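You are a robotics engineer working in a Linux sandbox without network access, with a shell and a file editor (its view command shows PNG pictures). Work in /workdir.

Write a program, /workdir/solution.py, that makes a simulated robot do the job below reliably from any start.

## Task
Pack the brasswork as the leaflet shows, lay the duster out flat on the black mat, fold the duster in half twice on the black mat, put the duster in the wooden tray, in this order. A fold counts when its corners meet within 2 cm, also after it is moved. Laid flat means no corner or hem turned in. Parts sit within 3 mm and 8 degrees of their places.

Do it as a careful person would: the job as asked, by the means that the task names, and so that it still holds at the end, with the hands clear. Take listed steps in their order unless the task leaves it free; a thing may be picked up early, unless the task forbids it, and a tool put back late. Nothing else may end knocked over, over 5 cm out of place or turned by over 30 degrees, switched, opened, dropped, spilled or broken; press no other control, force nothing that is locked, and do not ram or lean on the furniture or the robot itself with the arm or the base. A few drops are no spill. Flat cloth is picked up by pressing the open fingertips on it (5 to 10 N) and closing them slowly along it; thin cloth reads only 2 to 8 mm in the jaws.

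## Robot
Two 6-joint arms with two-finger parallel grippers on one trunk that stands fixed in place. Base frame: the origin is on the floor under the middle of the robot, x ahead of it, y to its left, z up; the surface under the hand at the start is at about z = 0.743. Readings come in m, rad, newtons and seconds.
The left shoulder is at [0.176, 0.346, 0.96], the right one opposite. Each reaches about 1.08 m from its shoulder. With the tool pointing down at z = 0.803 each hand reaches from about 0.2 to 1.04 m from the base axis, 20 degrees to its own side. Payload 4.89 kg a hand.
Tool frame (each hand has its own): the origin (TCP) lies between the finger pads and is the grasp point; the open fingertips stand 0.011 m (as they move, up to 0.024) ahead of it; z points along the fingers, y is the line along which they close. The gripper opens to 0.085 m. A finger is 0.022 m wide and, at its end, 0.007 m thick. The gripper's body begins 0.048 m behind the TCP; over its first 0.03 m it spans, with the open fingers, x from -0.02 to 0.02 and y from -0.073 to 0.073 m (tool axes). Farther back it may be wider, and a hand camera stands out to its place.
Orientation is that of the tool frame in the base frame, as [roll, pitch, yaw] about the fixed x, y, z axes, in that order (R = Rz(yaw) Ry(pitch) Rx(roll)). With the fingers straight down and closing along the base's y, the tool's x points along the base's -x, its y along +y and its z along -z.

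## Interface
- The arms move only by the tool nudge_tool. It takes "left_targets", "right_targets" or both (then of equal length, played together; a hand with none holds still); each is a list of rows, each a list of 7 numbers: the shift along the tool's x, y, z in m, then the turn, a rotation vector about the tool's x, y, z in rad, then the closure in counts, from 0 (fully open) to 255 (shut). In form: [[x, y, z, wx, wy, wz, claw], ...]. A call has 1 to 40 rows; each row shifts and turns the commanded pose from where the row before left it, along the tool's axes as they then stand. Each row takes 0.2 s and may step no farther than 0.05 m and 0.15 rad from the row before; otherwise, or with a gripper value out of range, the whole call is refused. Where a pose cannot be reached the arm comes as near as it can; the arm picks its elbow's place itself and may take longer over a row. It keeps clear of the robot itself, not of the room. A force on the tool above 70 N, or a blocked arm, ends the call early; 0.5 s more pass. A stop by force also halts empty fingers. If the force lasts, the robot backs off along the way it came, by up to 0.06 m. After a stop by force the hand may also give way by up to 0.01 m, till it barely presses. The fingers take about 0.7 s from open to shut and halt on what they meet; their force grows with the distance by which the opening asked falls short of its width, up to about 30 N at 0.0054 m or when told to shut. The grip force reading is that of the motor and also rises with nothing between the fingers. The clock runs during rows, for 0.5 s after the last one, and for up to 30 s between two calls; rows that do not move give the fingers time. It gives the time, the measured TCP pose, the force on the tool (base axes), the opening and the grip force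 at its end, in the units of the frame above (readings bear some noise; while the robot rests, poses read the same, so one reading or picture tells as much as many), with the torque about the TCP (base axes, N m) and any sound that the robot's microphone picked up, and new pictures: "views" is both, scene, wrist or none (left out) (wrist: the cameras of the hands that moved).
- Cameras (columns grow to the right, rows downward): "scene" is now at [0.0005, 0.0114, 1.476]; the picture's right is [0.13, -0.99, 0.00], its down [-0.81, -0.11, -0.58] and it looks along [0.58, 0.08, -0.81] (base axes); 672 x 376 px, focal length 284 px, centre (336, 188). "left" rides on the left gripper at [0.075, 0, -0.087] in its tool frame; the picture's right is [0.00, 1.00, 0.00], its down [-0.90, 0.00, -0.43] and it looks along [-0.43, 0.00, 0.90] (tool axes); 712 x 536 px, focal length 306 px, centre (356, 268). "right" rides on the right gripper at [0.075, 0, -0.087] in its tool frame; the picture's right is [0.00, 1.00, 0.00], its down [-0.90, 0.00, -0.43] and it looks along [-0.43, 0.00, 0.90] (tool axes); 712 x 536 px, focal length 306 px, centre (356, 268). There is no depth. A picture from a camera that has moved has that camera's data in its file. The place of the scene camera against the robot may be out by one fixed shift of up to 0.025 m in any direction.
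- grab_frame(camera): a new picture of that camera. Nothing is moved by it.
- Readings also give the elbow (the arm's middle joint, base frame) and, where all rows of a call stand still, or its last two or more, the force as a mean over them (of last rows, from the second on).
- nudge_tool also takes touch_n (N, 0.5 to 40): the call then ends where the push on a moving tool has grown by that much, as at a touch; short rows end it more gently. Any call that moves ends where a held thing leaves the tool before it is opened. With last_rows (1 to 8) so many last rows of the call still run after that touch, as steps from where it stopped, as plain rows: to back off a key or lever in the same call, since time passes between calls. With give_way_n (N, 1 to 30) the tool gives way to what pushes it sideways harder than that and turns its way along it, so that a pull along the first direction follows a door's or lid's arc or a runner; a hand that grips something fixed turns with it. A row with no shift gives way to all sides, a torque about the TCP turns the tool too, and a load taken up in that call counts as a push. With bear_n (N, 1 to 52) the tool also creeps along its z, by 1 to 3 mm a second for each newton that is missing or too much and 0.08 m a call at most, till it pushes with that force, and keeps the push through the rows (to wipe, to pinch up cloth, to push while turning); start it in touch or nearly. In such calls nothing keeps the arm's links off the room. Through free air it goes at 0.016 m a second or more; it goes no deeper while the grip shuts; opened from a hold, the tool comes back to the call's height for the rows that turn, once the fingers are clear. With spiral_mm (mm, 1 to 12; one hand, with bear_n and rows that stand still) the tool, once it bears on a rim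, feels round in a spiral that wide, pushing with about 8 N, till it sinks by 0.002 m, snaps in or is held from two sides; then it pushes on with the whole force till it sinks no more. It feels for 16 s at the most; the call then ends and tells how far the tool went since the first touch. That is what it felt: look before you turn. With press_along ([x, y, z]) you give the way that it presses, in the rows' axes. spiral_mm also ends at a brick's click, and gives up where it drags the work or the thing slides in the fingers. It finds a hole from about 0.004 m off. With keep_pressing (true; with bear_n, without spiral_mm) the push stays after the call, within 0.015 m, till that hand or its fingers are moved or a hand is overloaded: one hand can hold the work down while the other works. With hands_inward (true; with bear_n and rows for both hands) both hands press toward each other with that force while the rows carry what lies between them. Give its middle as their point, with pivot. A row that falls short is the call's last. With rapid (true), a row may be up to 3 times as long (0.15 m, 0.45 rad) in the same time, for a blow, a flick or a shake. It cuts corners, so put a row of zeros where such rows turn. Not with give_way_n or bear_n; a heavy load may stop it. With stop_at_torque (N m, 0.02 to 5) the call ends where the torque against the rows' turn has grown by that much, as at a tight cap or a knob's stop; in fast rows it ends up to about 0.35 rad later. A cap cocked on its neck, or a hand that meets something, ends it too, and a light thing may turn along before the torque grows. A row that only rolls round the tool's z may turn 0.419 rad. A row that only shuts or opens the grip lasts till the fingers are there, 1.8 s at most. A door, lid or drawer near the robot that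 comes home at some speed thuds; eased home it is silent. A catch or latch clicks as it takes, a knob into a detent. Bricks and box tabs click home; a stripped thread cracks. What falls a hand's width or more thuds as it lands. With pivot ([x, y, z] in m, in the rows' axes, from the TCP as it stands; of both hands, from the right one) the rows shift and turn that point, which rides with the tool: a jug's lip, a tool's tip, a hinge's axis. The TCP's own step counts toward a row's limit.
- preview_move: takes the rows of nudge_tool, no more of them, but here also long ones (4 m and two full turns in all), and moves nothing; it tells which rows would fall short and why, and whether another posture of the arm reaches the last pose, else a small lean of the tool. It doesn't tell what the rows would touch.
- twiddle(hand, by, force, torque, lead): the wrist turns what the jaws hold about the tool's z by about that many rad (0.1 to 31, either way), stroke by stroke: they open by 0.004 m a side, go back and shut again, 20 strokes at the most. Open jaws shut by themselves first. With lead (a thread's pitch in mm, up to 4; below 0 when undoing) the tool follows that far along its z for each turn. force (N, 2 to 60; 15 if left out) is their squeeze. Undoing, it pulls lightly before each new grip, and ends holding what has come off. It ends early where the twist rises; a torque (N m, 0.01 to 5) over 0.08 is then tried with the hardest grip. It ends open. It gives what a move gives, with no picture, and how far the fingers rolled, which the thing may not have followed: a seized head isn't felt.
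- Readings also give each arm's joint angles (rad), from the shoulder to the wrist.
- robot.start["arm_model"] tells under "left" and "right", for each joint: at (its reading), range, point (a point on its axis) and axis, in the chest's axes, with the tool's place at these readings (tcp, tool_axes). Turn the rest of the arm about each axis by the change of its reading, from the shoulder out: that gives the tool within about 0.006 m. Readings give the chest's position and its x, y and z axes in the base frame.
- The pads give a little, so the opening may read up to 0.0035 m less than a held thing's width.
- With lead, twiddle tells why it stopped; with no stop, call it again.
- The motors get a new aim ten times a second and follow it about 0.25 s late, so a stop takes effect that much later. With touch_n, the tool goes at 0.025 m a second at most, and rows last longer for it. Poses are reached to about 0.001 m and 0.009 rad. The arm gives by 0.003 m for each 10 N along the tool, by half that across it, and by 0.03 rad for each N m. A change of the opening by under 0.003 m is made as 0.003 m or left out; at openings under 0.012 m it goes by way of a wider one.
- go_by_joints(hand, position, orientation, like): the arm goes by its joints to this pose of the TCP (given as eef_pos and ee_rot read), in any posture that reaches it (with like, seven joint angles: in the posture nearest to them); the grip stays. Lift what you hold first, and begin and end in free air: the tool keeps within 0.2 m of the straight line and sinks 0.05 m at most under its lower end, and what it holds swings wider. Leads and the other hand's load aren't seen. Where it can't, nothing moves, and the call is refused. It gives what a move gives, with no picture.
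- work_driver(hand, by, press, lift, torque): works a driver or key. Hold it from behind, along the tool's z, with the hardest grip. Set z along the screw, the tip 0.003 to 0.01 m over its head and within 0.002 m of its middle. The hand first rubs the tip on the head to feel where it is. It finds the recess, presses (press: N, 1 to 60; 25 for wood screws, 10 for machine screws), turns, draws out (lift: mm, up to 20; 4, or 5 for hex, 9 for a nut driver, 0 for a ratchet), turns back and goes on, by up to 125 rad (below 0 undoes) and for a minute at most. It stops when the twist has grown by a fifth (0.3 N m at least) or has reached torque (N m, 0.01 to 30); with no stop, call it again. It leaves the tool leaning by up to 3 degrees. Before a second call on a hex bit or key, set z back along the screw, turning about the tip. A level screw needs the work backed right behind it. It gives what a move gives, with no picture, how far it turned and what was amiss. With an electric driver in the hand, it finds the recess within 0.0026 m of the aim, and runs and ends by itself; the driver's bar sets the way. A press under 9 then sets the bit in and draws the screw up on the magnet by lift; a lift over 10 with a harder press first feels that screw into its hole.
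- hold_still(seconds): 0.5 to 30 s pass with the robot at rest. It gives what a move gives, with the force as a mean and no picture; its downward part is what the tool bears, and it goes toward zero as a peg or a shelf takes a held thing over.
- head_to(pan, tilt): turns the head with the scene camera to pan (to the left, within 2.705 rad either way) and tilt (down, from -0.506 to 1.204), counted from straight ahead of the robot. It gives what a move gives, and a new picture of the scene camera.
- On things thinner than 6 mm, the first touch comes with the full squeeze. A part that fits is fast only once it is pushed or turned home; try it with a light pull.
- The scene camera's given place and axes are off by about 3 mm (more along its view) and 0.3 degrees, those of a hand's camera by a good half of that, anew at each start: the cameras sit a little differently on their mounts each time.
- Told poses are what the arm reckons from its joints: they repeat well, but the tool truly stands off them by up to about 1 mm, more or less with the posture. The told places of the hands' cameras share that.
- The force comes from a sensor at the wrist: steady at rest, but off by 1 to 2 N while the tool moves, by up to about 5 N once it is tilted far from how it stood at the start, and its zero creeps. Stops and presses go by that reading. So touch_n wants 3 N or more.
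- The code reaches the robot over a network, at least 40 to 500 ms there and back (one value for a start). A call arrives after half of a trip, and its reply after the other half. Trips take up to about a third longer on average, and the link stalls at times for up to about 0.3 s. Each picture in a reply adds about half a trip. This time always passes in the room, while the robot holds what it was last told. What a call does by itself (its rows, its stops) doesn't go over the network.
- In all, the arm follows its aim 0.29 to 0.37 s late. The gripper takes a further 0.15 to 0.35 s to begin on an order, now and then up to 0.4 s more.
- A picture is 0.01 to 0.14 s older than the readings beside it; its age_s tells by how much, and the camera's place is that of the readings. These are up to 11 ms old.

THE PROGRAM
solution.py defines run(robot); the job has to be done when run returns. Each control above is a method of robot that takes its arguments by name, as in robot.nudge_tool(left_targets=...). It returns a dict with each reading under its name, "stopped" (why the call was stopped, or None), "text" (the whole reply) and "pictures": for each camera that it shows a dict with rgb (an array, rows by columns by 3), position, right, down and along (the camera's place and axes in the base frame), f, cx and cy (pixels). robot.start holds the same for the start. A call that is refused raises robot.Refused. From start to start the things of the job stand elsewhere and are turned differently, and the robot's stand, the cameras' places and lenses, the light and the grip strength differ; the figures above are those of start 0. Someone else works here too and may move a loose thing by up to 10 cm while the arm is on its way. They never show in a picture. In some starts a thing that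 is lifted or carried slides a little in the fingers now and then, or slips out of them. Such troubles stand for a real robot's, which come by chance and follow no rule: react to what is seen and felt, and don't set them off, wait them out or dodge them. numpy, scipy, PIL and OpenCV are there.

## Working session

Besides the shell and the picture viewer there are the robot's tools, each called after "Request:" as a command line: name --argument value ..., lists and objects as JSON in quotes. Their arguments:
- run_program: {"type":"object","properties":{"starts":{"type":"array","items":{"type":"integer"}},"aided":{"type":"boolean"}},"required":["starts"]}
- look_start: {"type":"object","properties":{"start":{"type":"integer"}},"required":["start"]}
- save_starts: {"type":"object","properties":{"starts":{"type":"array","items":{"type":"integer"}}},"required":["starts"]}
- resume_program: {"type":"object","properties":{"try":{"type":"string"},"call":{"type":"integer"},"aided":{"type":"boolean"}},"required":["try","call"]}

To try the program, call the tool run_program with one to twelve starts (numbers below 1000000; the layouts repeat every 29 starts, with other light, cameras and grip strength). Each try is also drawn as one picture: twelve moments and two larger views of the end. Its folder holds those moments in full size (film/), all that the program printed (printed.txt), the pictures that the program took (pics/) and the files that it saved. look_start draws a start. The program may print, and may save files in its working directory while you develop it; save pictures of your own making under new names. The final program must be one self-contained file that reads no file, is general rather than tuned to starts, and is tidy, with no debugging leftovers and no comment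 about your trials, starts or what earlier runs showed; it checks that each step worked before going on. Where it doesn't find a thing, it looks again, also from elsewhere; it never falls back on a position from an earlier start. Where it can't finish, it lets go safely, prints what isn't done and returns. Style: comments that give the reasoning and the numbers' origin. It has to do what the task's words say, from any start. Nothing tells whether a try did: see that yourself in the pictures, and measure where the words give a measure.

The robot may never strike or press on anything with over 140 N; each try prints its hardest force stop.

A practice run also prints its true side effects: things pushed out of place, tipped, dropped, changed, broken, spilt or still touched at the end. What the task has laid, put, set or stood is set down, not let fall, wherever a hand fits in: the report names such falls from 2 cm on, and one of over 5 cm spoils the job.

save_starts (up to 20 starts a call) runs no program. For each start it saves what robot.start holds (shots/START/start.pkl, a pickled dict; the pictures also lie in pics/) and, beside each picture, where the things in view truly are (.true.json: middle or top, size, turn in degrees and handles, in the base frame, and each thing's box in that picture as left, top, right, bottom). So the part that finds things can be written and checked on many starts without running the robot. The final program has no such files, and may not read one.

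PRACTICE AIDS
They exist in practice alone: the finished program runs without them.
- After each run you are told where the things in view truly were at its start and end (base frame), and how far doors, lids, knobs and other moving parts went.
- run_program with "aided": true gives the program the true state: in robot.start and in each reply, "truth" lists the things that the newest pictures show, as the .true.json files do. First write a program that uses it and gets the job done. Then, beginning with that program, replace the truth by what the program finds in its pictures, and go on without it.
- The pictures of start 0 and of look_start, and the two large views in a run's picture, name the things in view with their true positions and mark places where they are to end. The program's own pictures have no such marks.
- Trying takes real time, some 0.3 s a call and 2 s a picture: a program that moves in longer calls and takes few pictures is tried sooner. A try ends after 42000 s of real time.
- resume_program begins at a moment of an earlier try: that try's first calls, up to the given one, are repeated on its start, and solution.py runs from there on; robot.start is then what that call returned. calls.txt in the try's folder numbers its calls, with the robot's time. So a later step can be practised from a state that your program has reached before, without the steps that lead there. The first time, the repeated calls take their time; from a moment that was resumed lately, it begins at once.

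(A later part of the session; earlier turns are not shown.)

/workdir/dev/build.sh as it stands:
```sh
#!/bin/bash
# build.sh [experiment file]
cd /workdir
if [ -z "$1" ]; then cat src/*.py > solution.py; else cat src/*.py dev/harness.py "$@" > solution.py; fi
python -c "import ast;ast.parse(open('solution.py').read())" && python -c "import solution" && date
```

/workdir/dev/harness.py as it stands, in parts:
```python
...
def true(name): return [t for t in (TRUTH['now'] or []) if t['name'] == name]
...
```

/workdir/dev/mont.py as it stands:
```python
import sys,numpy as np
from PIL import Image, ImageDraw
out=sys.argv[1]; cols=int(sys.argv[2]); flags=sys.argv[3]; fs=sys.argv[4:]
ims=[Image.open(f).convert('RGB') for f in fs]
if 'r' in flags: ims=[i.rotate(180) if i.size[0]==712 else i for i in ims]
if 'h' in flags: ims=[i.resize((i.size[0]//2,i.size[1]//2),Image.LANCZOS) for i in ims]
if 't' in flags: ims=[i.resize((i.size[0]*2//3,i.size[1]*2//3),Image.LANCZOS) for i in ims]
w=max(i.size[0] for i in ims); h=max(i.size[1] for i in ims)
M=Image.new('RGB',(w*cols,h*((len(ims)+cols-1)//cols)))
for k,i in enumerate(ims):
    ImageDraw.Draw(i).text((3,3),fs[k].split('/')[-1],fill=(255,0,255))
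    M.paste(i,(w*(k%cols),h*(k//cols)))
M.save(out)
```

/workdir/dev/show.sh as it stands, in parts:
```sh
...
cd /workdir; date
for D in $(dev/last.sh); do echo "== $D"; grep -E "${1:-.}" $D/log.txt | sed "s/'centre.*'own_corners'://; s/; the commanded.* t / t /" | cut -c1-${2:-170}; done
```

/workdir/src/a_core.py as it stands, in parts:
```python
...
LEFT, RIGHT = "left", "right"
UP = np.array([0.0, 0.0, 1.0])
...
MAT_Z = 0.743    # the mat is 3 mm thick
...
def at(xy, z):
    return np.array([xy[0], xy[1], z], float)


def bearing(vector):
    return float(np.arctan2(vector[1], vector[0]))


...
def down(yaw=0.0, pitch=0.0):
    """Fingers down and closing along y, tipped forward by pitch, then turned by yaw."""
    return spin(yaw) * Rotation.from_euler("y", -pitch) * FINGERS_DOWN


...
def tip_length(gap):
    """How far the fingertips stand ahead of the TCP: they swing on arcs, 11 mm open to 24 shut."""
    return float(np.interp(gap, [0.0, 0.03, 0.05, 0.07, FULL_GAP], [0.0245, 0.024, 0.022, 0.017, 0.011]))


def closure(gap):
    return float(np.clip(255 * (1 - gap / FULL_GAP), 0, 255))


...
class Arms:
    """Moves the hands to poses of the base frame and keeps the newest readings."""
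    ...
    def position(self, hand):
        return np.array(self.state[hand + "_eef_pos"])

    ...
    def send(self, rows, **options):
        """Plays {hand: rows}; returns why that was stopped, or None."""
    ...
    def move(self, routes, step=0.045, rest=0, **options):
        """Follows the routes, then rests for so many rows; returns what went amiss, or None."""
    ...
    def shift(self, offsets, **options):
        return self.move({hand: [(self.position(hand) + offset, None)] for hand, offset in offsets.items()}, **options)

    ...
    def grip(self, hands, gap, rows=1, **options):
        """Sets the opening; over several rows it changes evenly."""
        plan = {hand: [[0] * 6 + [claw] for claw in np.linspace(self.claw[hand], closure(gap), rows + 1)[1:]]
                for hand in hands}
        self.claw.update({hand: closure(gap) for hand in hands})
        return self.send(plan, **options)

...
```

View /workdir/dev/m.png

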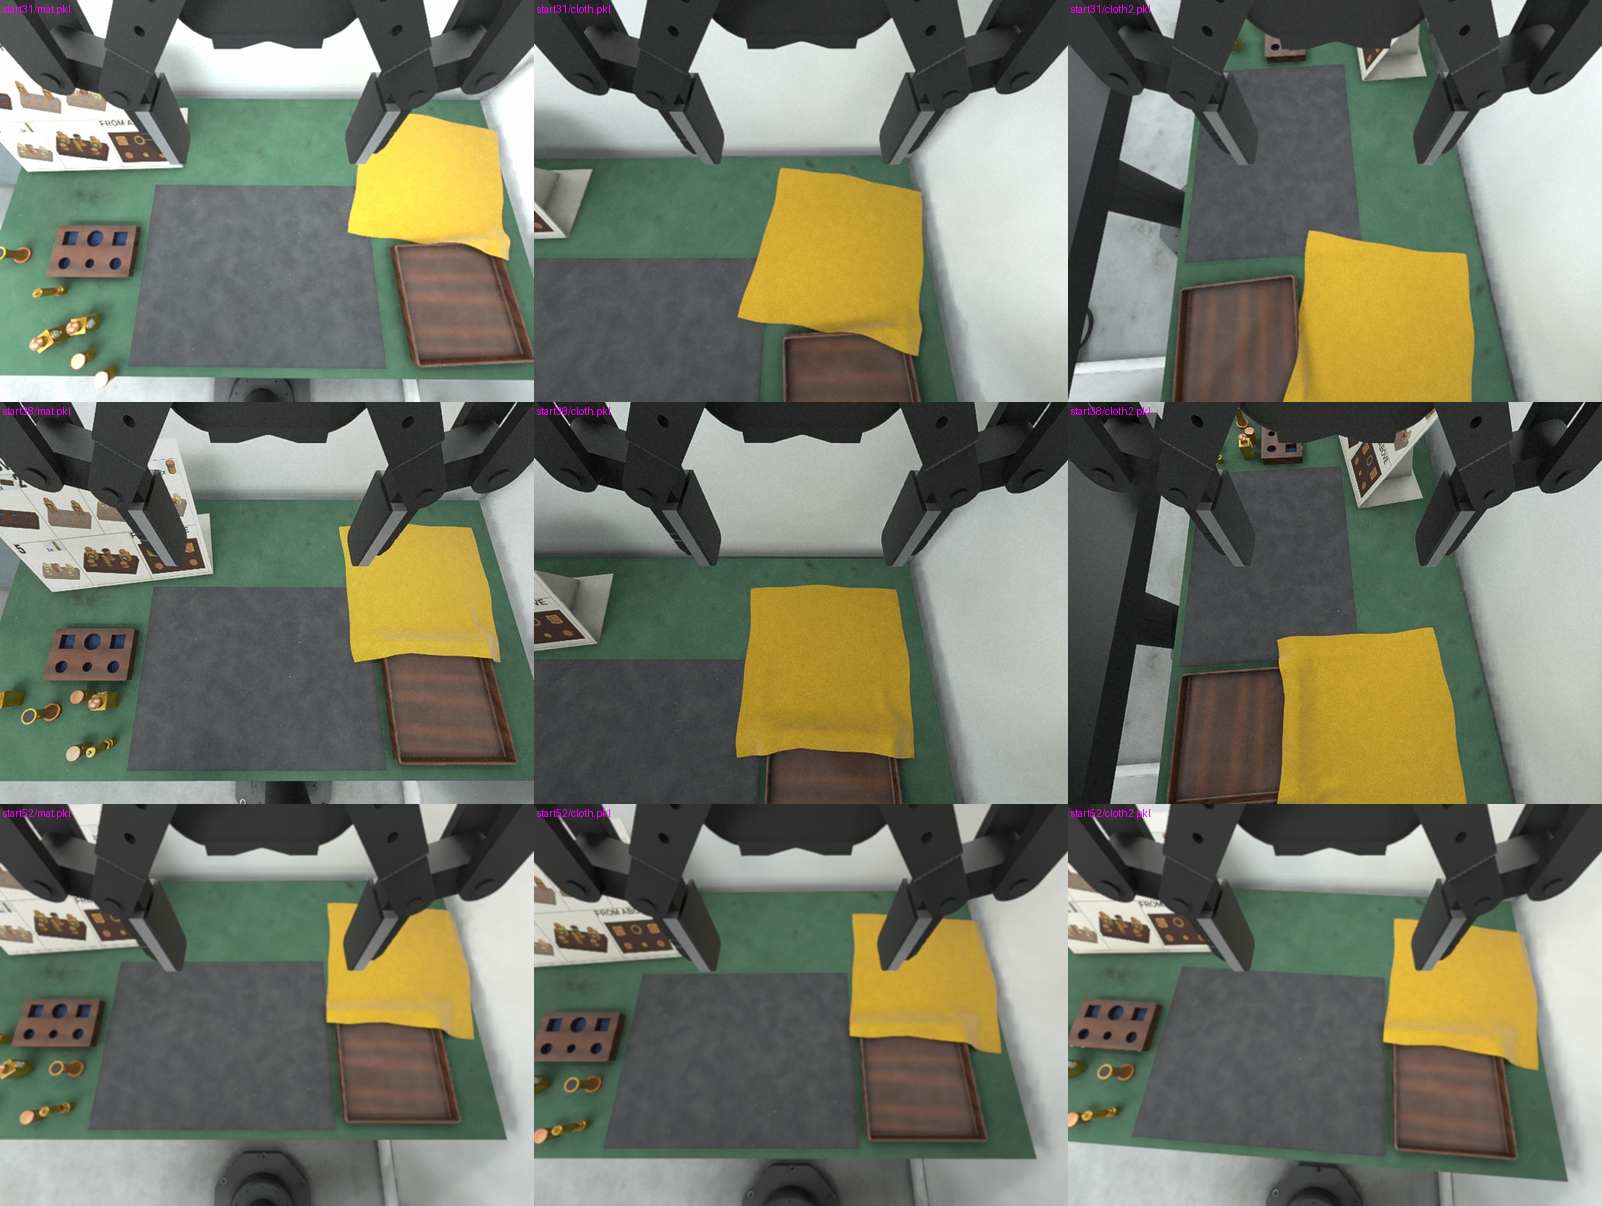

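```bash
cd /workdir; cat runs/012_start52/log.txt | cut -c1-260; cat runs/012_start40/log.txt | cut -c1-260; cat dev/geo.py; python -c "
import pickle
d=pickle.load(open('shots/0/start.pkl','rb'))
print(d['arm_model'])
"
```

```text
  #1 nudge_tool  L[8] [0.4995 0.5504 1.0901] F[0.6, 0.0, 1.9] gap 0.0851 R[8] [ 0.6402 -0.0509  1.2201] F[0.3, -0.8, 0.1] gap 0.0851 t=2.4
  #2 grab_frame {'camera': 'right'}
  #3 nudge_tool  R[5] [ 0.6589 -0.0258  1.2188] F[0.5, -0.3, -0.7] gap 0.0851 t=3.7 NOTE: right hand out of reach, approached as far as the arm can: row 1 (row 1: joint 3 at its end (1 is at the shoulder); short by 0.012 m and 0.0 rad)
  #4 grab_frame {'camera': 'right'}
  #5 nudge_tool  R[9] [ 0.6851 -0.057   1.2151] F[0.0, -0.1, -0.2] gap 0.0851 t=5.2 NOTE: right hand out of reach, approached as far as the arm can: row 2 (row 2: joint 3 at its end (1 is at the shoulder); short by 0.041 m and 0.0 rad)
  #6 grab_frame {'camera': 'right'}
  #7 nudge_tool  R[12] [ 0.6902 -0.0619  1.2131] F[0.4, -0.5, -0.6] gap 0.0851 t=6.4 NOTE: right hand out of reach, approached as far as the arm can: row 1 (row 1: joint 3 at its end (1 is at the shoulder); short by 0.009 m and 0.07 rad)
  #8 grab_frame {'camera': 'right'}
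  #1 nudge_tool  L[8] [0.5001 0.5503 1.0897] F[0.5, -0.2, 0.4] gap 0.0853 R[8] [ 0.6396 -0.0499  1.2203] F[-0.2, -0.5, -0.4] gap 0.0853 t=2.5
  #2 grab_frame {'camera': 'right'}
  #3 nudge_tool  R[4] [ 0.6577 -0.0241  1.2185] F[0.4, -0.2, -0.4] gap 0.0853 t=4.5 NOTE: right hand out of reach, approached as far as the arm can: row 2 (row 2: joint 3 at its end (1 is at the shoulder); short by 0.034 m and 0.0 rad)
  #4 grab_frame {'camera': 'right'}
  #5 nudge_tool  R[9] [ 0.778  -0.2211  1.2032] F[-0.3, 0.0, -0.3] gap 0.0853 t=7.2 NOTE: right hand out of reach, approached as far as the arm can: row 6 (row 6: joint 3 at its end (1 is at the shoulder); short by 0.022 m and 0.0 rad)
  #6 grab_frame {'camera': 'right'}
  #7 nudge_tool  R[13] [ 0.7762 -0.2198  1.2023] F[0.1, -0.3, -0.4] gap 0.0853 t=8.9 NOTE: right hand out of reach, approached as far as the arm can: row 2 (row 2: joint 3 at its end (1 is at the shoulder); short by 0.003 m and 0.122 rad)
  #8 grab_frame {'camera': 'right'}
import numpy as np, cv2, pickle, json, glob
from PIL import Image
def loadpic(path):
    d=json.load(open(path.replace('.png','.json')))
    for k in ('position','right','down','along'): d[k]=np.array(d[k])
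    d['rgb']=np.array(Image.open(path).convert('RGB')); return d
def project(c,P):
    D=np.asarray(P,float)-c['position']; z=D@c['along']
    return np.stack([c['cx']+c['f']*(D@c['right'])/z, c['cy']+c['f']*(D@c['down'])/z],-1)
def ortho(c,x0,x1,y0,y1,z,res):
    xs=np.arange(x1,x0,-res); ys=np.arange(y1,y0,-res)
    X,Y=np.meshgrid(xs,ys,indexing='ij')
    uv=project(c,np.stack([X,Y,0*X+z],-1)).astype(np.float32)-0.5
    return cv2.remap(c['rgb'],uv[...,0],uv[...,1],cv2.INTER_LINEAR)
{'left': {'at': [-1.00479, 0.16057, 0.00017, 1.64288, 1.8038, 1.57062, -1.00548], 'range': [[-2.96706, 2.96706], [-1.65806, 1.95477], [0.0, 0.0], [0.03491, 2.86234], [-1.15192, 4.76475], [-2.96706, 2.96706], [-3.05433, 3.05433]], 'point': [[0.06, 0.42, 0.0], [0.1765, 0.346, 0.0], [0.1765, 0.346, 0.0], [0.1023, 0.4736, 0.4195], [0.3069, 0.7956, 0.3292], [0.4141, 0.7275, 0.3292], [0.4678, 0.8119, 0.2292]], 'axis': [[0.0, 0.0, -1.0], [-0.8441, 0.5363, 0.0], [0.0, 0.0, 0.0], [-0.8441, 0.5363, 0.0], [0.8441, -0.5363, 0.0], [0.5363, 0.8441, 0.0004], [-0.0003, -0.0003, 1.0]], 'slides': [False, False, False, False, False, False, False], 'tcp': [0.4678, 0.8119, 0.0872], 'tool_axes': [[-1.0, 0.0006, -0.0003], [0.0006, 1.0, 0.0003], [0.0003, 0.0003, -1.0]]}, 'right': {'at': [0.42307, 0.28554, 0.0, 1.44025, 1.72648, 1.57097, 0.42307], 'range': [[-2.96706, 2.96706], [-1.65806, 1.95477], [0.0, 0.0], [0.03491, 2.86234], [-1.15192, 4.76475], [-2.96706, 2.96706], [-3.05433, 3.05433]], 'point': [[0.06, -0.42, 0.0], [0.0034, -0.2942, 0.0], [0.0034, -0.2942, 0.0], [0.1663, -0.3645, 0.4078], [0.5194, -0.2055, 0.3473], [0.4673, -0.0897, 0.3473], [0.5586, -0.0486, 0.2474]], 'axis': [[0.0, 0.0, 1.0], [-0.4105, 0.9119, 0.0], [0.0, 0.0, 0.0], [-0.4105, 0.9119, 0.0], [0.4105, -0.9119, 0.0], [-0.9119, -0.4105, -0.0008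], [0.0008, 0.0001, -1.0]], 'slides': [False, False, False, False, False, False, False], 'tcp': [0.5587, -0.0486, 0.1053], 'tool_axes': [[-1.0, 0.0001, -0.0008], [0.0001, 1.0, 0.0001], [0.0008, 0.0001, -1.0]]}}
```

```bash
cd /workdir; ls runs/009_start0 runs/009_start0/pics runs/008_start0/pics; grep -E "DUSTER" runs/009_start0/log.txt | sed "s/'centre.*'own_corners'://" | cut -c1-170; cat runs/008_start0/calls.txt | head -40 | cut -c1-150
```

```text
runs/008_start0/pics:
000_left.json
000_left.png
000_right.json
000_right.png
000_scene.json
000_scene.png
015_right.json
015_right.png
024_left.json
024_left.png
025_right.json
025_right.png
028_scene.json
028_scene.png
035_right.json
035_right.png

runs/009_start0:
calls.txt
film
film.png
log.txt
pics
printed.txt
solution.py

runs/009_start0/pics:
036_right.json
036_right.png
037_right.json
037_right.png
056_left.json
056_left.png
057_right.json
057_right.png
059_left.json
059_left.png
060_right.json
060_right.png
064_scene.json
064_scene.png
070_right.json
070_right.png
DUSTER  { [[0.578, 0.236, 0.744], [0.577, -0.143, 0.744], [0.574, -0.157, 0.744], [0.581, 0.224, 0.745]], 'lies_open': 0.51}
DUSTER slid { [[0.578, 0.236, 0.744], [0.577, -0.143, 0.744], [0.584, -0.147, 0.746], [0.578, 0.236, 0.746]], 'lies_open': 0.5}
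DUSTER fix { [[0.578, 0.236, 0.744], [0.577, -0.143, 0.744], [0.584, -0.147, 0.746], [0.578, 0.235, 0.746]], 'lies_open': 0.51}
DUSTER slid { [[0.578, 0.236, 0.744], [0.577, -0.143, 0.744], [0.577, -0.143, 0.746], [0.578, 0.235, 0.746]], 'lies_open': 0.5}
DUSTER fix { [[0.578, 0.236, 0.744], [0.577, -0.143, 0.744], [0.582, -0.145, 0.746], [0.578, 0.235, 0.746]], 'lies_open': 0.5}
DUSTER pinched { [[0.557, 0.231, 0.744], [0.556, -0.138, 0.744], [0.585, -0.106, 0.744], [0.584, 0.177, 0.744]], 'lies_open': 0.44}
DUSTER  { [[0.556, 0.223, 0.744], [0.552, -0.127, 0.744], [0.581, -0.095, 0.744], [0.582, 0.171, 0.744]], 'lies_open': 0.42}
DUSTER lifted { [[0.537, 0.211, 0.744], [0.51, 0.066, 0.744], [0.578, 0.12, 0.763], [0.568, 0.14, 0.763]], 'lies_open': 0.14}
DUSTER laid { [[0.528, 0.134, 0.744], [0.51, 0.066, 0.744], [0.583, 0.071, 0.744], [0.586, 0.071, 0.745]], 'lies_open': 0.27}
DUSTER released { [[0.528, 0.134, 0.744], [0.51, 0.066, 0.744], [0.583, 0.071, 0.744], [0.586, 0.071, 0.745]], 'lies_open': 0.29}
DUSTER FOLD2 { [[0.528, 0.134, 0.744], [0.51, 0.066, 0.744], [0.583, 0.071, 0.744], [0.586, 0.071, 0.745]], 'lies_open': 0.29}
1 4.5 s nudge_tool
2 8.8 s nudge_tool
3 11.0 s nudge_tool
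4 15.0 s nudge_tool
5 16.5 s nudge_tool
6 20.1 s nudge_tool
7 22.5 s nudge_tool
8 27.2 s nudge_tool
9 28.9 s nudge_tool
10 31.8 s nudge_tool
11 32.2 s grab_frame
12 36.3 s nudge_tool
13 39.4 s nudge_tool
14 41.9 s nudge_tool
15 44.2 s nudge_tool
16 53.0 s nudge_tool
17 53.4 s grab_frame
18 54.0 s grab_frame
19 58.0 s nudge_tool
20 58.4 s grab_frame
21 63.6 s nudge_tool
22 65.6 s nudge_tool
23 67.5 s nudge_tool
24 69.3 s nudge_tool
25 69.8 s grab_frame
```

```bash
cd /workdir; python dev/mont.py dev/m.png 3 r runs/008_start0/pics/{015,035}_right.png runs/009_start0/pics/{037_right,056_left,057_right,070_right}.png
```

```text
(no output)
```

View /workdir/dev/m.png

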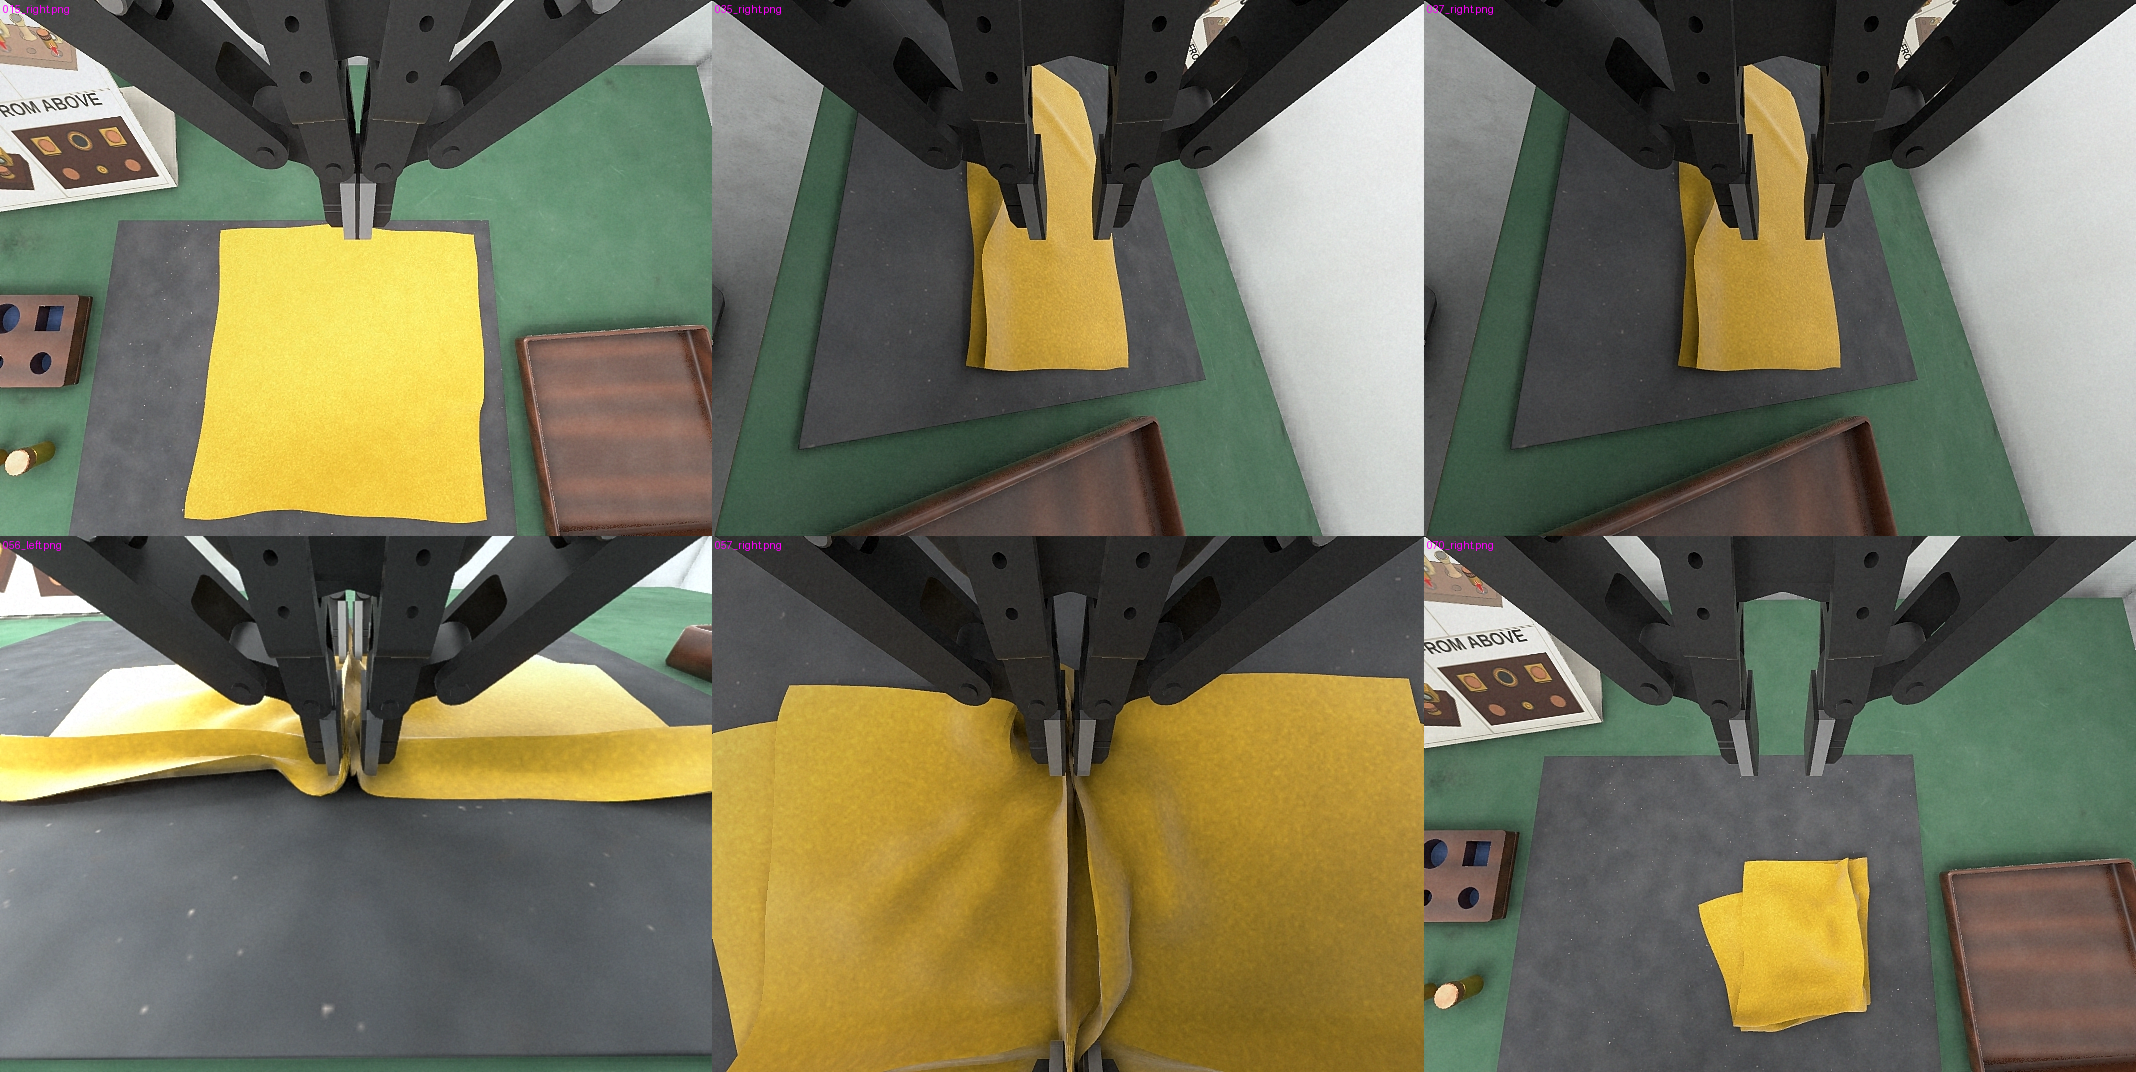

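```bash
cd /workdir; cat > dev/stat2.py <<'E'
import json,glob,numpy as np
np.set_printoptions(suppress=True,precision=3,linewidth=200)
for s in range(29):
    T={}
    for f in sorted(glob.glob(f'shots/{s}/pics/*.true.json')):
        d=json.load(open(f)); d=d if isinstance(d,list) else d.get('things',d)
        for t in d: T[t['name']]=t
    m=np.array(T['black mat']['top']); C=np.array(T['duster']['own_corners']); 
    tr=T.get('wooden tray') or T.get('brass tray'); t=np.array(tr.get('centre',tr.get('top')))
    R=np.round((C-m)*1000).astype(int)
    print(s,m[:2],'tray',np.round((t-m)[:2]*1000).astype(int),tr['yaw'],' '.join(str(r.tolist()) for r in R),T['duster']['top_z'],T['duster']['lies_open'])
E
python dev/stat2.py
```

```text
0 [0.535 0.1  ] tray [ -79 -432] -86.0 [94, -212, 1] [2, -566, 12] [356, -683, -6] [457, -316, -2] 0.776 1.0
1 [0.635 0.1  ] tray [ -65 -439] -90.0 [47, -225, 2] [18, -586, 3] [385, -645, -2] [424, -265, -2] 0.776 1.0
2 [0.585 0.   ] tray [ -67 -453] -87.0 [85, -223, 1] [18, -588, 19] [379, -677, -3] [455, -303, -2] 0.775 1.0
3 [0.635 0.   ] tray [ -76 -461] -85.0 [70, -227, 1] [74, -610, -2] [453, -612, -2] [449, -230, -2] 0.744 1.0
4 [0.535 0.1  ] tray [ -65 -420] -90.0 [-2, -241, 1] [9, -598, -2] [386, -607, -2] [376, -225, -2] 0.771 1.0
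5 [0.635 0.1  ] tray [ -65 -420] -90.0 [-5, -271, 1] [14, -621, -2] [392, -616, -2] [371, -237, -2] 0.772 1.0
6 [0.535 0.1  ] tray [ -62 -467] -91.0 [7, -259, 1] [37, -618, 8] [411, -609, -2] [380, -228, -2] 0.775 0.99
7 [0.635 0.05 ] tray [ -73 -452] -94.0 [43, -207, 1] [14, -581, 26] [381, -628, -2] [420, -248, -2] 0.776 1.0
8 [0.585 0.   ] tray [ -78 -431] -92.0 [22, -258, 9] [88, -625, -2] [460, -565, -2] [393, -189, -2] 0.773 1.0
9 [0.485 0.1  ] tray [ -65 -420] -90.0 [16, -233, 1] [17, -589, -2] [393, -611, -2] [394, -228, -2] 0.776 1.0
10 [0.585 0.   ] tray [ -75 -448] -84.0 [45, -224, 1] [85, -604, -2] [462, -571, -2] [422, -191, -2] 0.744 1.0
11 [0.635 0.05 ] tray [ -75 -438] -91.0 [104, -219, 1] [-3, -575, 24] [344, -693, -27] [462, -340, -2] 0.774 1.0
12 [0.585 0.1  ] tray [ -76 -437] -92.0 [24, -221, 1] [5, -586, 14] [376, -626, -2] [402, -245, -2] 0.777 1.0
13 [0.635 0.05 ] tray [ -77 -450] -94.0 [54, -226, 1] [36, -605, 18] [401, -641, -2] [430, -260, -2] 0.764 1.0
14 [0.535 0.1  ] tray [ -79 -425] -89.0 [21, -221, 2] [59, -594, -2] [436, -564, -2] [397, -184, -2] 0.763 1.0
15 [0.585 0.1  ] tray [ -77 -443] -93.0 [-6, -304, 5] [90, -654, -2] [456, -561, -2] [355, -193, -2] 0.777 1.0
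16 [0.585 0.   ] tray [ -65 -420] -90.0 [117, -192, 1] [5, -546, 27] [349, -681, -4] [473, -320, -2] 0.773 1.0
17 [0.585 0.1  ] tray [ -77 -437] -86.0 [13, -253, 1] [68, -615, -2] [442, -567, -2] [387, -189, -2] 0.772 1.0
18 [0.585 0.1  ] tray [ -65 -420] -90.0 [49, -257, 16] [9, -623, -2] [382, -675, -6] [419, -296, -2] 0.776 0.99
19 [0.635 0.05 ] tray [ -75 -466] -93.0 [41, -259, 1] [105, -636, -2] [479, -580, -2] [415, -203, -2] 0.744 1.0
20 [0.635 0.05 ] tray [ -65 -420] -90.0 [8, -304, 19] [45, -671, -3] [422, -637, -2] [375, -258, -2] 0.772 1.0
21 [0.535 0.05 ] tray [ -69 -442] -89.0 [30, -219, 1] [0, -585, 22] [371, -635, -2] [407, -256, -2] 0.775 1.0
22 [0.585 0.1  ] tray [ -77 -450] -88.0 [67, -231, 1] [81, -613, -2] [459, -605, -2] [446, -223, -2] 0.744 1.0
23 [0.685 0.1  ] tray [ -65 -420] -90.0 [33, -272, 23] [-6, -640, -2] [369, -684, -16] [402, -308, -2] 0.771 1.0
24 [0.685 0.05 ] tray [ -77 -448] -86.0 [40, -210, 1] [13, -581, 24] [379, -631, -2] [416, -251, -2] 0.776 1.0
25 [0.585 0.   ] tray [ -74 -436] -93.0 [11, -236, 1] [40, -604, 4] [416, -585, -2] [386, -205, -2] 0.777 1.0
26 [0.485 0.1  ] tray [ -65 -420] -90.0 [-4, -362, 3] [130, -683, -40] [480, -570, -2] [333, -218, -2] 0.774 1.0
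27 [0.635 0.1  ] tray [ -84 -454] -89.0 [2, -259, 2] [65, -624, -2] [439, -569, -2] [375, -193, -2] 0.772 1.0
28 [0.585 0.05 ] tray [ -66 -437] -92.0 [123, -217, 1] [-2, -566, 26] [338, -691, -41] [474, -357, -2] 0.773 1.0
```

```bash
cd /workdir; for d in runs/004_start0 runs/005_start22 runs/006_start22 runs/007_start4; do echo == $d; sed -n '/^def \(run\|main\)/,$p' $d/solution.py | head -42 | cut -c1-190; done 2>/dev/null | head -130
```

```text
== runs/004_start0
def run(robot):
    b = B(robot)
    print([k for k in dir(robot) if not k.startswith('_')])
    print(robot.start.get('truth'))
    r = b.go('left', [0.62, 0.45, 1.0], down(0, 0.0))
    print(r['text']); print(r.keys())
    b.go('left', [0.66, 0.50, 0.93], down(0, 0.8))
    r = b.snap('left', 'leaf1'); print(r['text']); print(r.keys())
    b.go('left', [0.74, 0.56, 0.95], down(0, 0.8)); b.snap('left', 'leaf2')
    b.go('left', [0.74, 0.40, 0.95], down(0, 0.8)); b.snap('left', 'leaf3')
    b.go('left', [0.73, 0.42, 0.84], down(0, 0.8)); b.snap('left', 'leaf4')
    b.go('left', [0.73, 0.56, 0.84], down(0, 0.8)); b.snap('left', 'leaf5')
    b.go('left', [0.62, 0.5, 0.92], down(0, 0.0)); b.snap('left', 'b1')
    b.go('left', [0.59, 0.495, 0.82], down(0, 0.0)); b.snap('left', 'b2')
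    b.go('left', [0.55, 0.56, 0.93], down(0, 0.0)); b.snap('left', 'b3')
    b.go('left', [0.47, 0.5, 0.86], down(0, 0.0)); b.snap('left', 'b4')
    b.go('left', [0.47, 0.66, 0.86], down(0, 0.0)); b.snap('left', 'b5')
    b.go('left', [0.50, 0.56, 0.95], down(0, -0.44)); b.snap('left', 'b6')
    r = robot.preview_move(left_targets=[[0.1,0,0,0,0,0,0],[-1.5,0,0,0,0,0,0]]); print(r)
    r = robot.head_to(pan=0.4, tilt=0.8); print(r['text'], r.keys())
== runs/005_start22
def run(robot):
    b = B(robot)
    C = b.corners()
    g = np.array([0.72, -0.175, 0.79])
    b.claw[R] = counts(0.05)
    b.path({L: [([0.60, 0.2, 1.0], down(-0.7)), ([0.62, -0.03, 0.80], down(-1.0, 0.7))], R: [([0.72, -0.175, 0.95], down()), (g, down())]})
    r = b.go(R, g - [0, 0, 0.05], touch_n=4); print(r['text'])
    b.snap(R)
    r = b.grip([R], list(np.linspace(counts(0.05), 255, 13)), bear_n=7); print(r['text'])
    b.snap(R); b.snap(L); b.corners()
    p, _ = b.pose(R)
    b.go(R, p + [0, 0, 0.03], step=0.01)
    b.snap(R); b.snap(L); b.corners()
    b.go(L, [0.55, 0.4, 1.0], down(-0.5))
    b.go(R, [0.52, 0.2, 0.80], step=0.02)
    b.snap('scene'); b.corners()
    b.go(R, [0.52, 0.2, 0.772], step=0.02)
    b.grip([R], [counts(0.04)] * 2)
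    b.go(R, [0.55, 0.0, 1.1])
    b.snap('scene'); b.snap(R); b.corners()
== runs/006_start22
def run(robot):
    b = B(robot)
    C = b.corners()
    pinch(b, R, (0.72, -0.44), 0, 0.085, 7, 18)
    pinch(b, R, (0.88, -0.44), 0, 0.05, 7, 13)
    pinch(b, R, (0.88, -0.2), 0, 0.07, 9, 20)
    b.go(R, [0.8, -0.3, 1.0], down(0, -0.2))
    b.snap(R); b.corners()
== runs/007_start4
def run(robot):
    b = B(robot)
    C = b.corners()[:, :2]
    m = np.array(b.thing('black mat')[0]['top'])
    e = (C[3] - C[0]) / np.linalg.norm(C[3] - C[0]); n = np.array([e[1], -e[0]])
    if m[0] < 0.5:
        a, c = C[0] + 0.035 * e + 0.02 * n, C[3] - 0.035 * e + 0.02 * n
        b.claw = {L: 255, R: 255}
        b.path({L: [([0.45, 0.2, 1.0], down()), ([*a, 0.9], down()), ([*a, 0.778], down())], R: [([*c, 0.95], down()), ([*c, 0.9], down()), ([*c, 0.775], down())]})
        b.grip([L, R], [255] * 6, bear_n=7)
        d = np.array([m[0], m[1] + 0.17]) - (a + c) / 2
        for k in range(3):
            rel(b, {L: [*d / 3, 0], R: [*d / 3, 0]}, step=0.015, bear_n=7)
            b.corners(k)
            b.snap('scene')
    else:
        a, c = C[0] + 0.07 * e + 0.06 * n, C[3] - 0.035 * e + 0.06 * n
        a = np.array([0.65, C[0][1] - 0.06])
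        b.path({L: [([0.45, 0.2, 1.0], down()), ([*a, 0.9], down())], R: [([*c, 0.95], down()), ([*c, 0.9], down())]})
        pinch(b, {L: (a, down()), R: (c, down())}, pics=True)
        rel(b, {L: [0, 0, 0.04], R: [0, 0, 0.04]})
        d = np.array([m[0] + 0.035, m[1] + 0.1]) - (a + c) / 2
        for k in range(2):
            rel(b, {L: [*d / 2, 0], R: [*d / 2, 0]}, step=0.025)
            b.corners(k)
            b.snap('scene')
        rel(b, {L: [0, 0, -0.032], R: [0, 0, -0.032]})
        b.grip([L, R], [100, 0])
    look(b, m)
```

```bash
cd /workdir; for d in runs/004_start0 runs/005_start22 runs/006_start22 runs/007_start4 runs/007_start9; do ls $d/pics | grep png | tr '\n' ' '; echo; done; cat > dev/stat3.py <<'E'
import json,glob,numpy as np
for s in range(29):
    T={}
    for f in sorted(glob.glob(f'shots/{s}/pics/*.true.json')):
        d=json.load(open(f)); d=d if isinstance(d,list) else d.get('things',d)
        for t in d: T[t['name']]=t
    m=np.array(T['black mat']['top'])
    L=[t for n,t in T.items() if 'leaf' in n]
    print(s, [(np.round((np.array(l['centre'])-m)[:2]*1000).astype(int).tolist(), l.get('size'), l.get('yaw')) for l in L], end=' | ')
E
python dev/stat3.py
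```

```text
000_left.png 000_right.png 000_scene.png 004_left.png 006_left.png 008_left.png 011_left.png 013_left.png 016_left.png 018_left.png 020_left.png 023_left.png 026_left.png 028_left.png 030_scene.png 
000_left.png 000_right.png 000_scene.png 004_right.png 007_right.png 008_left.png 010_right.png 011_left.png 016_scene.png 021_scene.png 022_right.png 
000_left.png 000_right.png 000_scene.png 006_right.png 008_right.png 018_right.png 020_right.png 030_right.png 032_right.png 038_right.png 
000_left.png 000_right.png 000_scene.png 007_left.png 008_right.png 011_scene.png 013_scene.png 018_right.png 
000_left.png 000_right.png 000_scene.png 005_scene.png 007_scene.png 009_scene.png 011_right.png 
0 [] | 1 [([354, 346], [0.42, 0.193, 0.265], -93.0)] | 2 [([348, 425], [0.42, 0.193, 0.265], -88.0)] | 3 [([340, 382], [0.42, 0.193, 0.265], -90.0)] | 4 [([354, 349], [0.42, 0.193, 0.265], -87.0)] | 5 [] | 6 [([350, 365], [0.42, 0.193, 0.265], -92.0)] | 7 [([332, 394], [0.42, 0.193, 0.265], -92.0)] | 8 [([338, 334], [0.42, 0.193, 0.265], -91.0)] | 9 [([316, 344], [0.42, 0.193, 0.265], -83.0)] | 10 [([331, 353], [0.42, 0.193, 0.265], -90.0)] | 11 [([323, 365], [0.42, 0.193, 0.265], -90.0)] | 12 [([324, 343], [0.42, 0.193, 0.265], -80.0)] | 13 [] | 14 [([369, 430], [0.42, 0.193, 0.265], -88.0)] | 15 [([357, 332], [0.42, 0.193, 0.265], -88.0)] | 16 [([325, 358], [0.42, 0.193, 0.265], -84.0)] | 17 [] | 18 [([351, 299], [0.42, 0.193, 0.265], -90.0)] | 19 [([303, 353], [0.42, 0.193, 0.265], -75.0)] | 20 [([326, 397], [0.42, 0.193, 0.265], -81.0)] | 21 [([362, 314], [0.42, 0.193, 0.265], -94.0)] | 22 [] | 23 [] | 24 [] | 25 [([351, 324], [0.42, 0.193, 0.265], -85.0)] | 26 [([306, 387], [0.42, 0.193, 0.265], -76.0)] | 27 [] | 28 [([339, 362], [0.42, 0.193, 0.265], -87.0)] | 
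```

```bash
cd /workdir; python dev/mont.py dev/m.png 3 rt runs/005_start22/pics/{016_scene,022_right}.png runs/007_start4/pics/018_right.png runs/007_start9/pics/{005_scene,007_scene,011_right}.png runs/008_start3/pics/01[3-9]_right.png runs/008_start19/pics/01[3-9]_right.png runs/008_start22/pics/01[3-9]_right.png
```

```text
(no output)
```

View /workdir/dev/m.png

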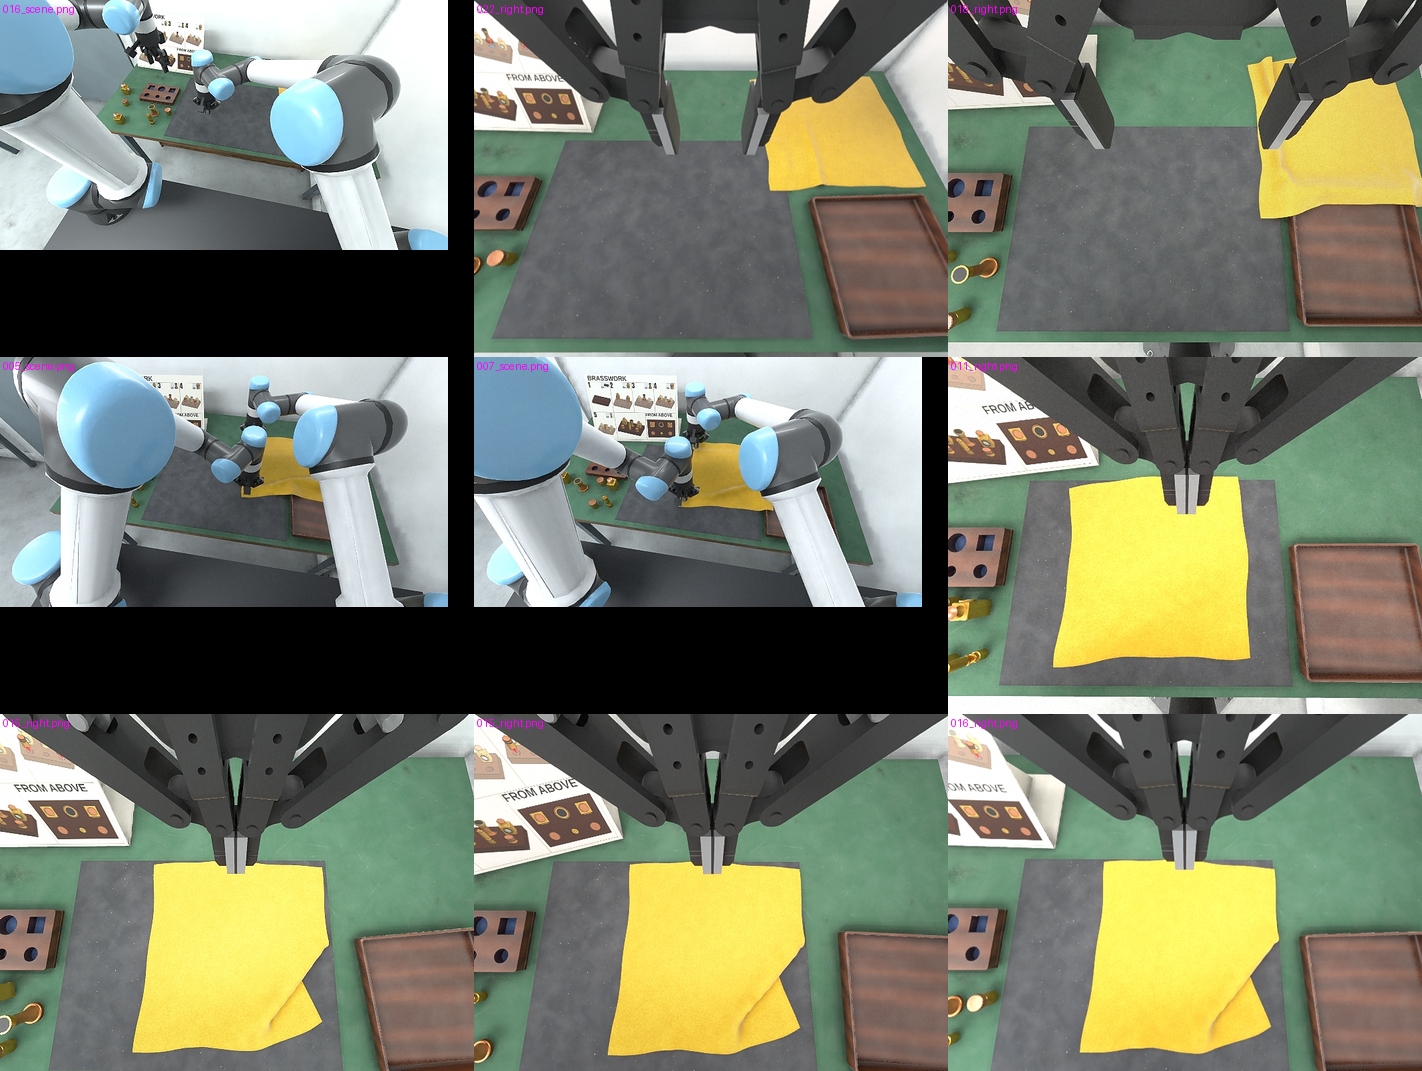

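```bash
cd /workdir; cat > dev/cl.py <<'E'
def corners(tag, robot=None, cam='scene'):
    if robot is not None: robot.grab_frame(camera=cam)
    d = true('duster')
    if d:
        C = np.array(d[0]['own_corners']); print('DUSTER', tag, ' '.join(str(np.round(c * 1000).astype(int).tolist()) for c in C), 'top', d[0]['top_z'], 'open', d[0]['lies_open']); return C
def edge_pose(inner, inward, gap, drop, flip):
    """inner pad's tip at inner; outer finger lower by drop"""
    d = at(inward, 0)
    tilt = min(np.arcsin(min(drop / (gap + 0.0005), 1)), 0.45)
    rot = Rotation.from_rotvec(np.cross(d, UP) * tilt) * down(bearing(inward) - flip * np.pi / 2)
    y = rot.apply([0, flip, 0])
    return inner - y * gap / 2 - rot.apply(UP) * tip_length(gap), rot
def edge_grasp(arms, spots, n=12, f=6):
    """spots: {hand: (edge xy, inward, inside, thick, drop, flip)}"""
    routes = {}
    for h, (e, d, inside, thick, drop, flip) in spots.items():
        g = inside + 0.012; arms.claw[h] = closure(g)
        p, r = edge_pose(at(e + d * inside, MAT_Z + thick + 0.003), d, g, drop, flip)
        routes[h] = [(at(arms.position(h), 0.86), None), (at(p, 0.86), r), (p + 0.02 * UP, r), (p, r)]
    arms.move(routes)
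    arms.send({h: [[0] * 6 + [arms.claw[h]]] * 8 for h in spots}, bear_n=f)
    for h in spots: print(h, 'torque', arms.state[h + '_wrist_torque'], 'F', arms.state[h + '_mean force'])
    rows = {h: [] for h in spots}
    for h, (e, d, inside, thick, drop, flip) in spots.items():
        gs = np.linspace(inside + 0.012, 0, n + 1)
        P = [edge_pose(np.zeros(3), d, g, drop, flip) for g in gs]
        for k in range(n):
            (p0, r0), (p1, r1) = P[k], P[k + 1]
            w = (r0.inv() * r1).as_rotvec(); w *= min(1, 0.14 / max(np.linalg.norm(w), 1e-9))
            rows[h].append([*r0.inv().apply((p1 - p0) * [1, 1, 0]), *w, closure(gs[k + 1])])
        arms.claw[h] = 255
    for part in (slice(0, n // 2), slice(n // 2, n)):
        arms.send({h: rows[h][part] for h in spots}, bear_n=f, views='wrist')
        for h in spots: print(h, 'torque', arms.state[h + '_wrist_torque'])
    arms.grip(list(spots), 0, rows=2)
E
cat > dev/e4.py <<'E'
@logged
def run(robot):
    arms = Arms(robot); A = np.array
    C = corners('start', robot)
    edge_grasp(arms, {LEFT: (A([0.545, 0.236]), A([0, -1.]), 0.05, 0.004, 0.004, -1), RIGHT: (A([0.545, -0.157]), A([0, 1.]), 0.065, 0.004, 0.005, 1)})
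    corners('grasped')
    arms.shift({LEFT: A([0, -0.02, 0.06]), RIGHT: A([0, 0.02, 0.06])}, step=0.015, views='both')
    corners('lifted')
    arms.shift({LEFT: A([0, 0.045, -0.052]), RIGHT: A([0, -0.055, -0.052])}, step=0.015)
    arms.grip([LEFT, RIGHT], 0.03, rows=2)
    arms.shift({LEFT: A([0, 0.03, 0.01]), RIGHT: A([0, -0.03, 0.01])}, step=0.015)
    C = corners('down', robot)
    x = C[:, 0].mean() - 0.19
    edge_grasp(arms, {LEFT: (A([x, 0.19]), A([1., 0]), 0.035, 0.004, 0.003, -1), RIGHT: (A([x, -0.11]), A([1., 0]), 0.055, 0.004, 0.003, -1)})
    corners('grasped')
    arms.shift({LEFT: A([0.02, 0, 0.06]), RIGHT: A([0.02, 0, 0.06])}, step=0.015, views='both')
    corners('lifted')
E
dev/build.sh dev/cl.py dev/e4.py
```

```text
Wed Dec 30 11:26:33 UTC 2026
```

Request:
resume_program --try "008_start0" --call 25 --aided true

```text
start 0: the program ran to its end; ended at 116 s after 17 calls; force stops 0; side effects: duster is still touched; picture: runs/013_start0/film.png
truly, at the start (base frame, m): engine lamp middle [0.451, 0.706, 0.773], turned -23.0 degrees; safety valve middle [0.416, 0.572, 0.769], turned -5.0 degrees; engine lamp middle [0.548, 0.661, 0.773], turned 61.0 degrees; grease cup middle [0.426, 0.429, 0.758], turned -166.0 degrees; whistle middle [0.419, 0.487, 0.777], turned -14.0 degrees; grease cup middle [0.464, 0.628, 0.758], turned 4.0 degrees; duster middle [0.765, -0.352, 0.742], its own corners [[0.629, -0.112, 0.744], [0.537, -0.466, 0.755], [0.891, -0.583, 0.737], [0.992, -0.216, 0.741]], 100% lying open; black mat top [0.535, 0.1, 0.743], turned 90.0 degrees; brass tray top [0.456, -0.332, 0.745], turned -86.0 degrees; wooden tray middle [0.456, -0.332, 0.754], turned -86.0 degrees; carrying block middle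 [0.57, 0.495, 0.752], turned -90.0 degrees
truly, at the end (base frame, m): duster middle [0.502, 0.017, 0.758], its own corners [[0.581, 0.212, 0.744], [0.566, -0.115, 0.744], [0.564, -0.149, 0.744], [0.596, 0.187, 0.744]], 42% lying open; black mat top [0.535, 0.1, 0.743], turned 90.0 degrees; wooden tray middle [0.456, -0.332, 0.754], turned -86.0 degrees; carrying block middle [0.57, 0.495, 0.752], turned -90.0 degrees
```

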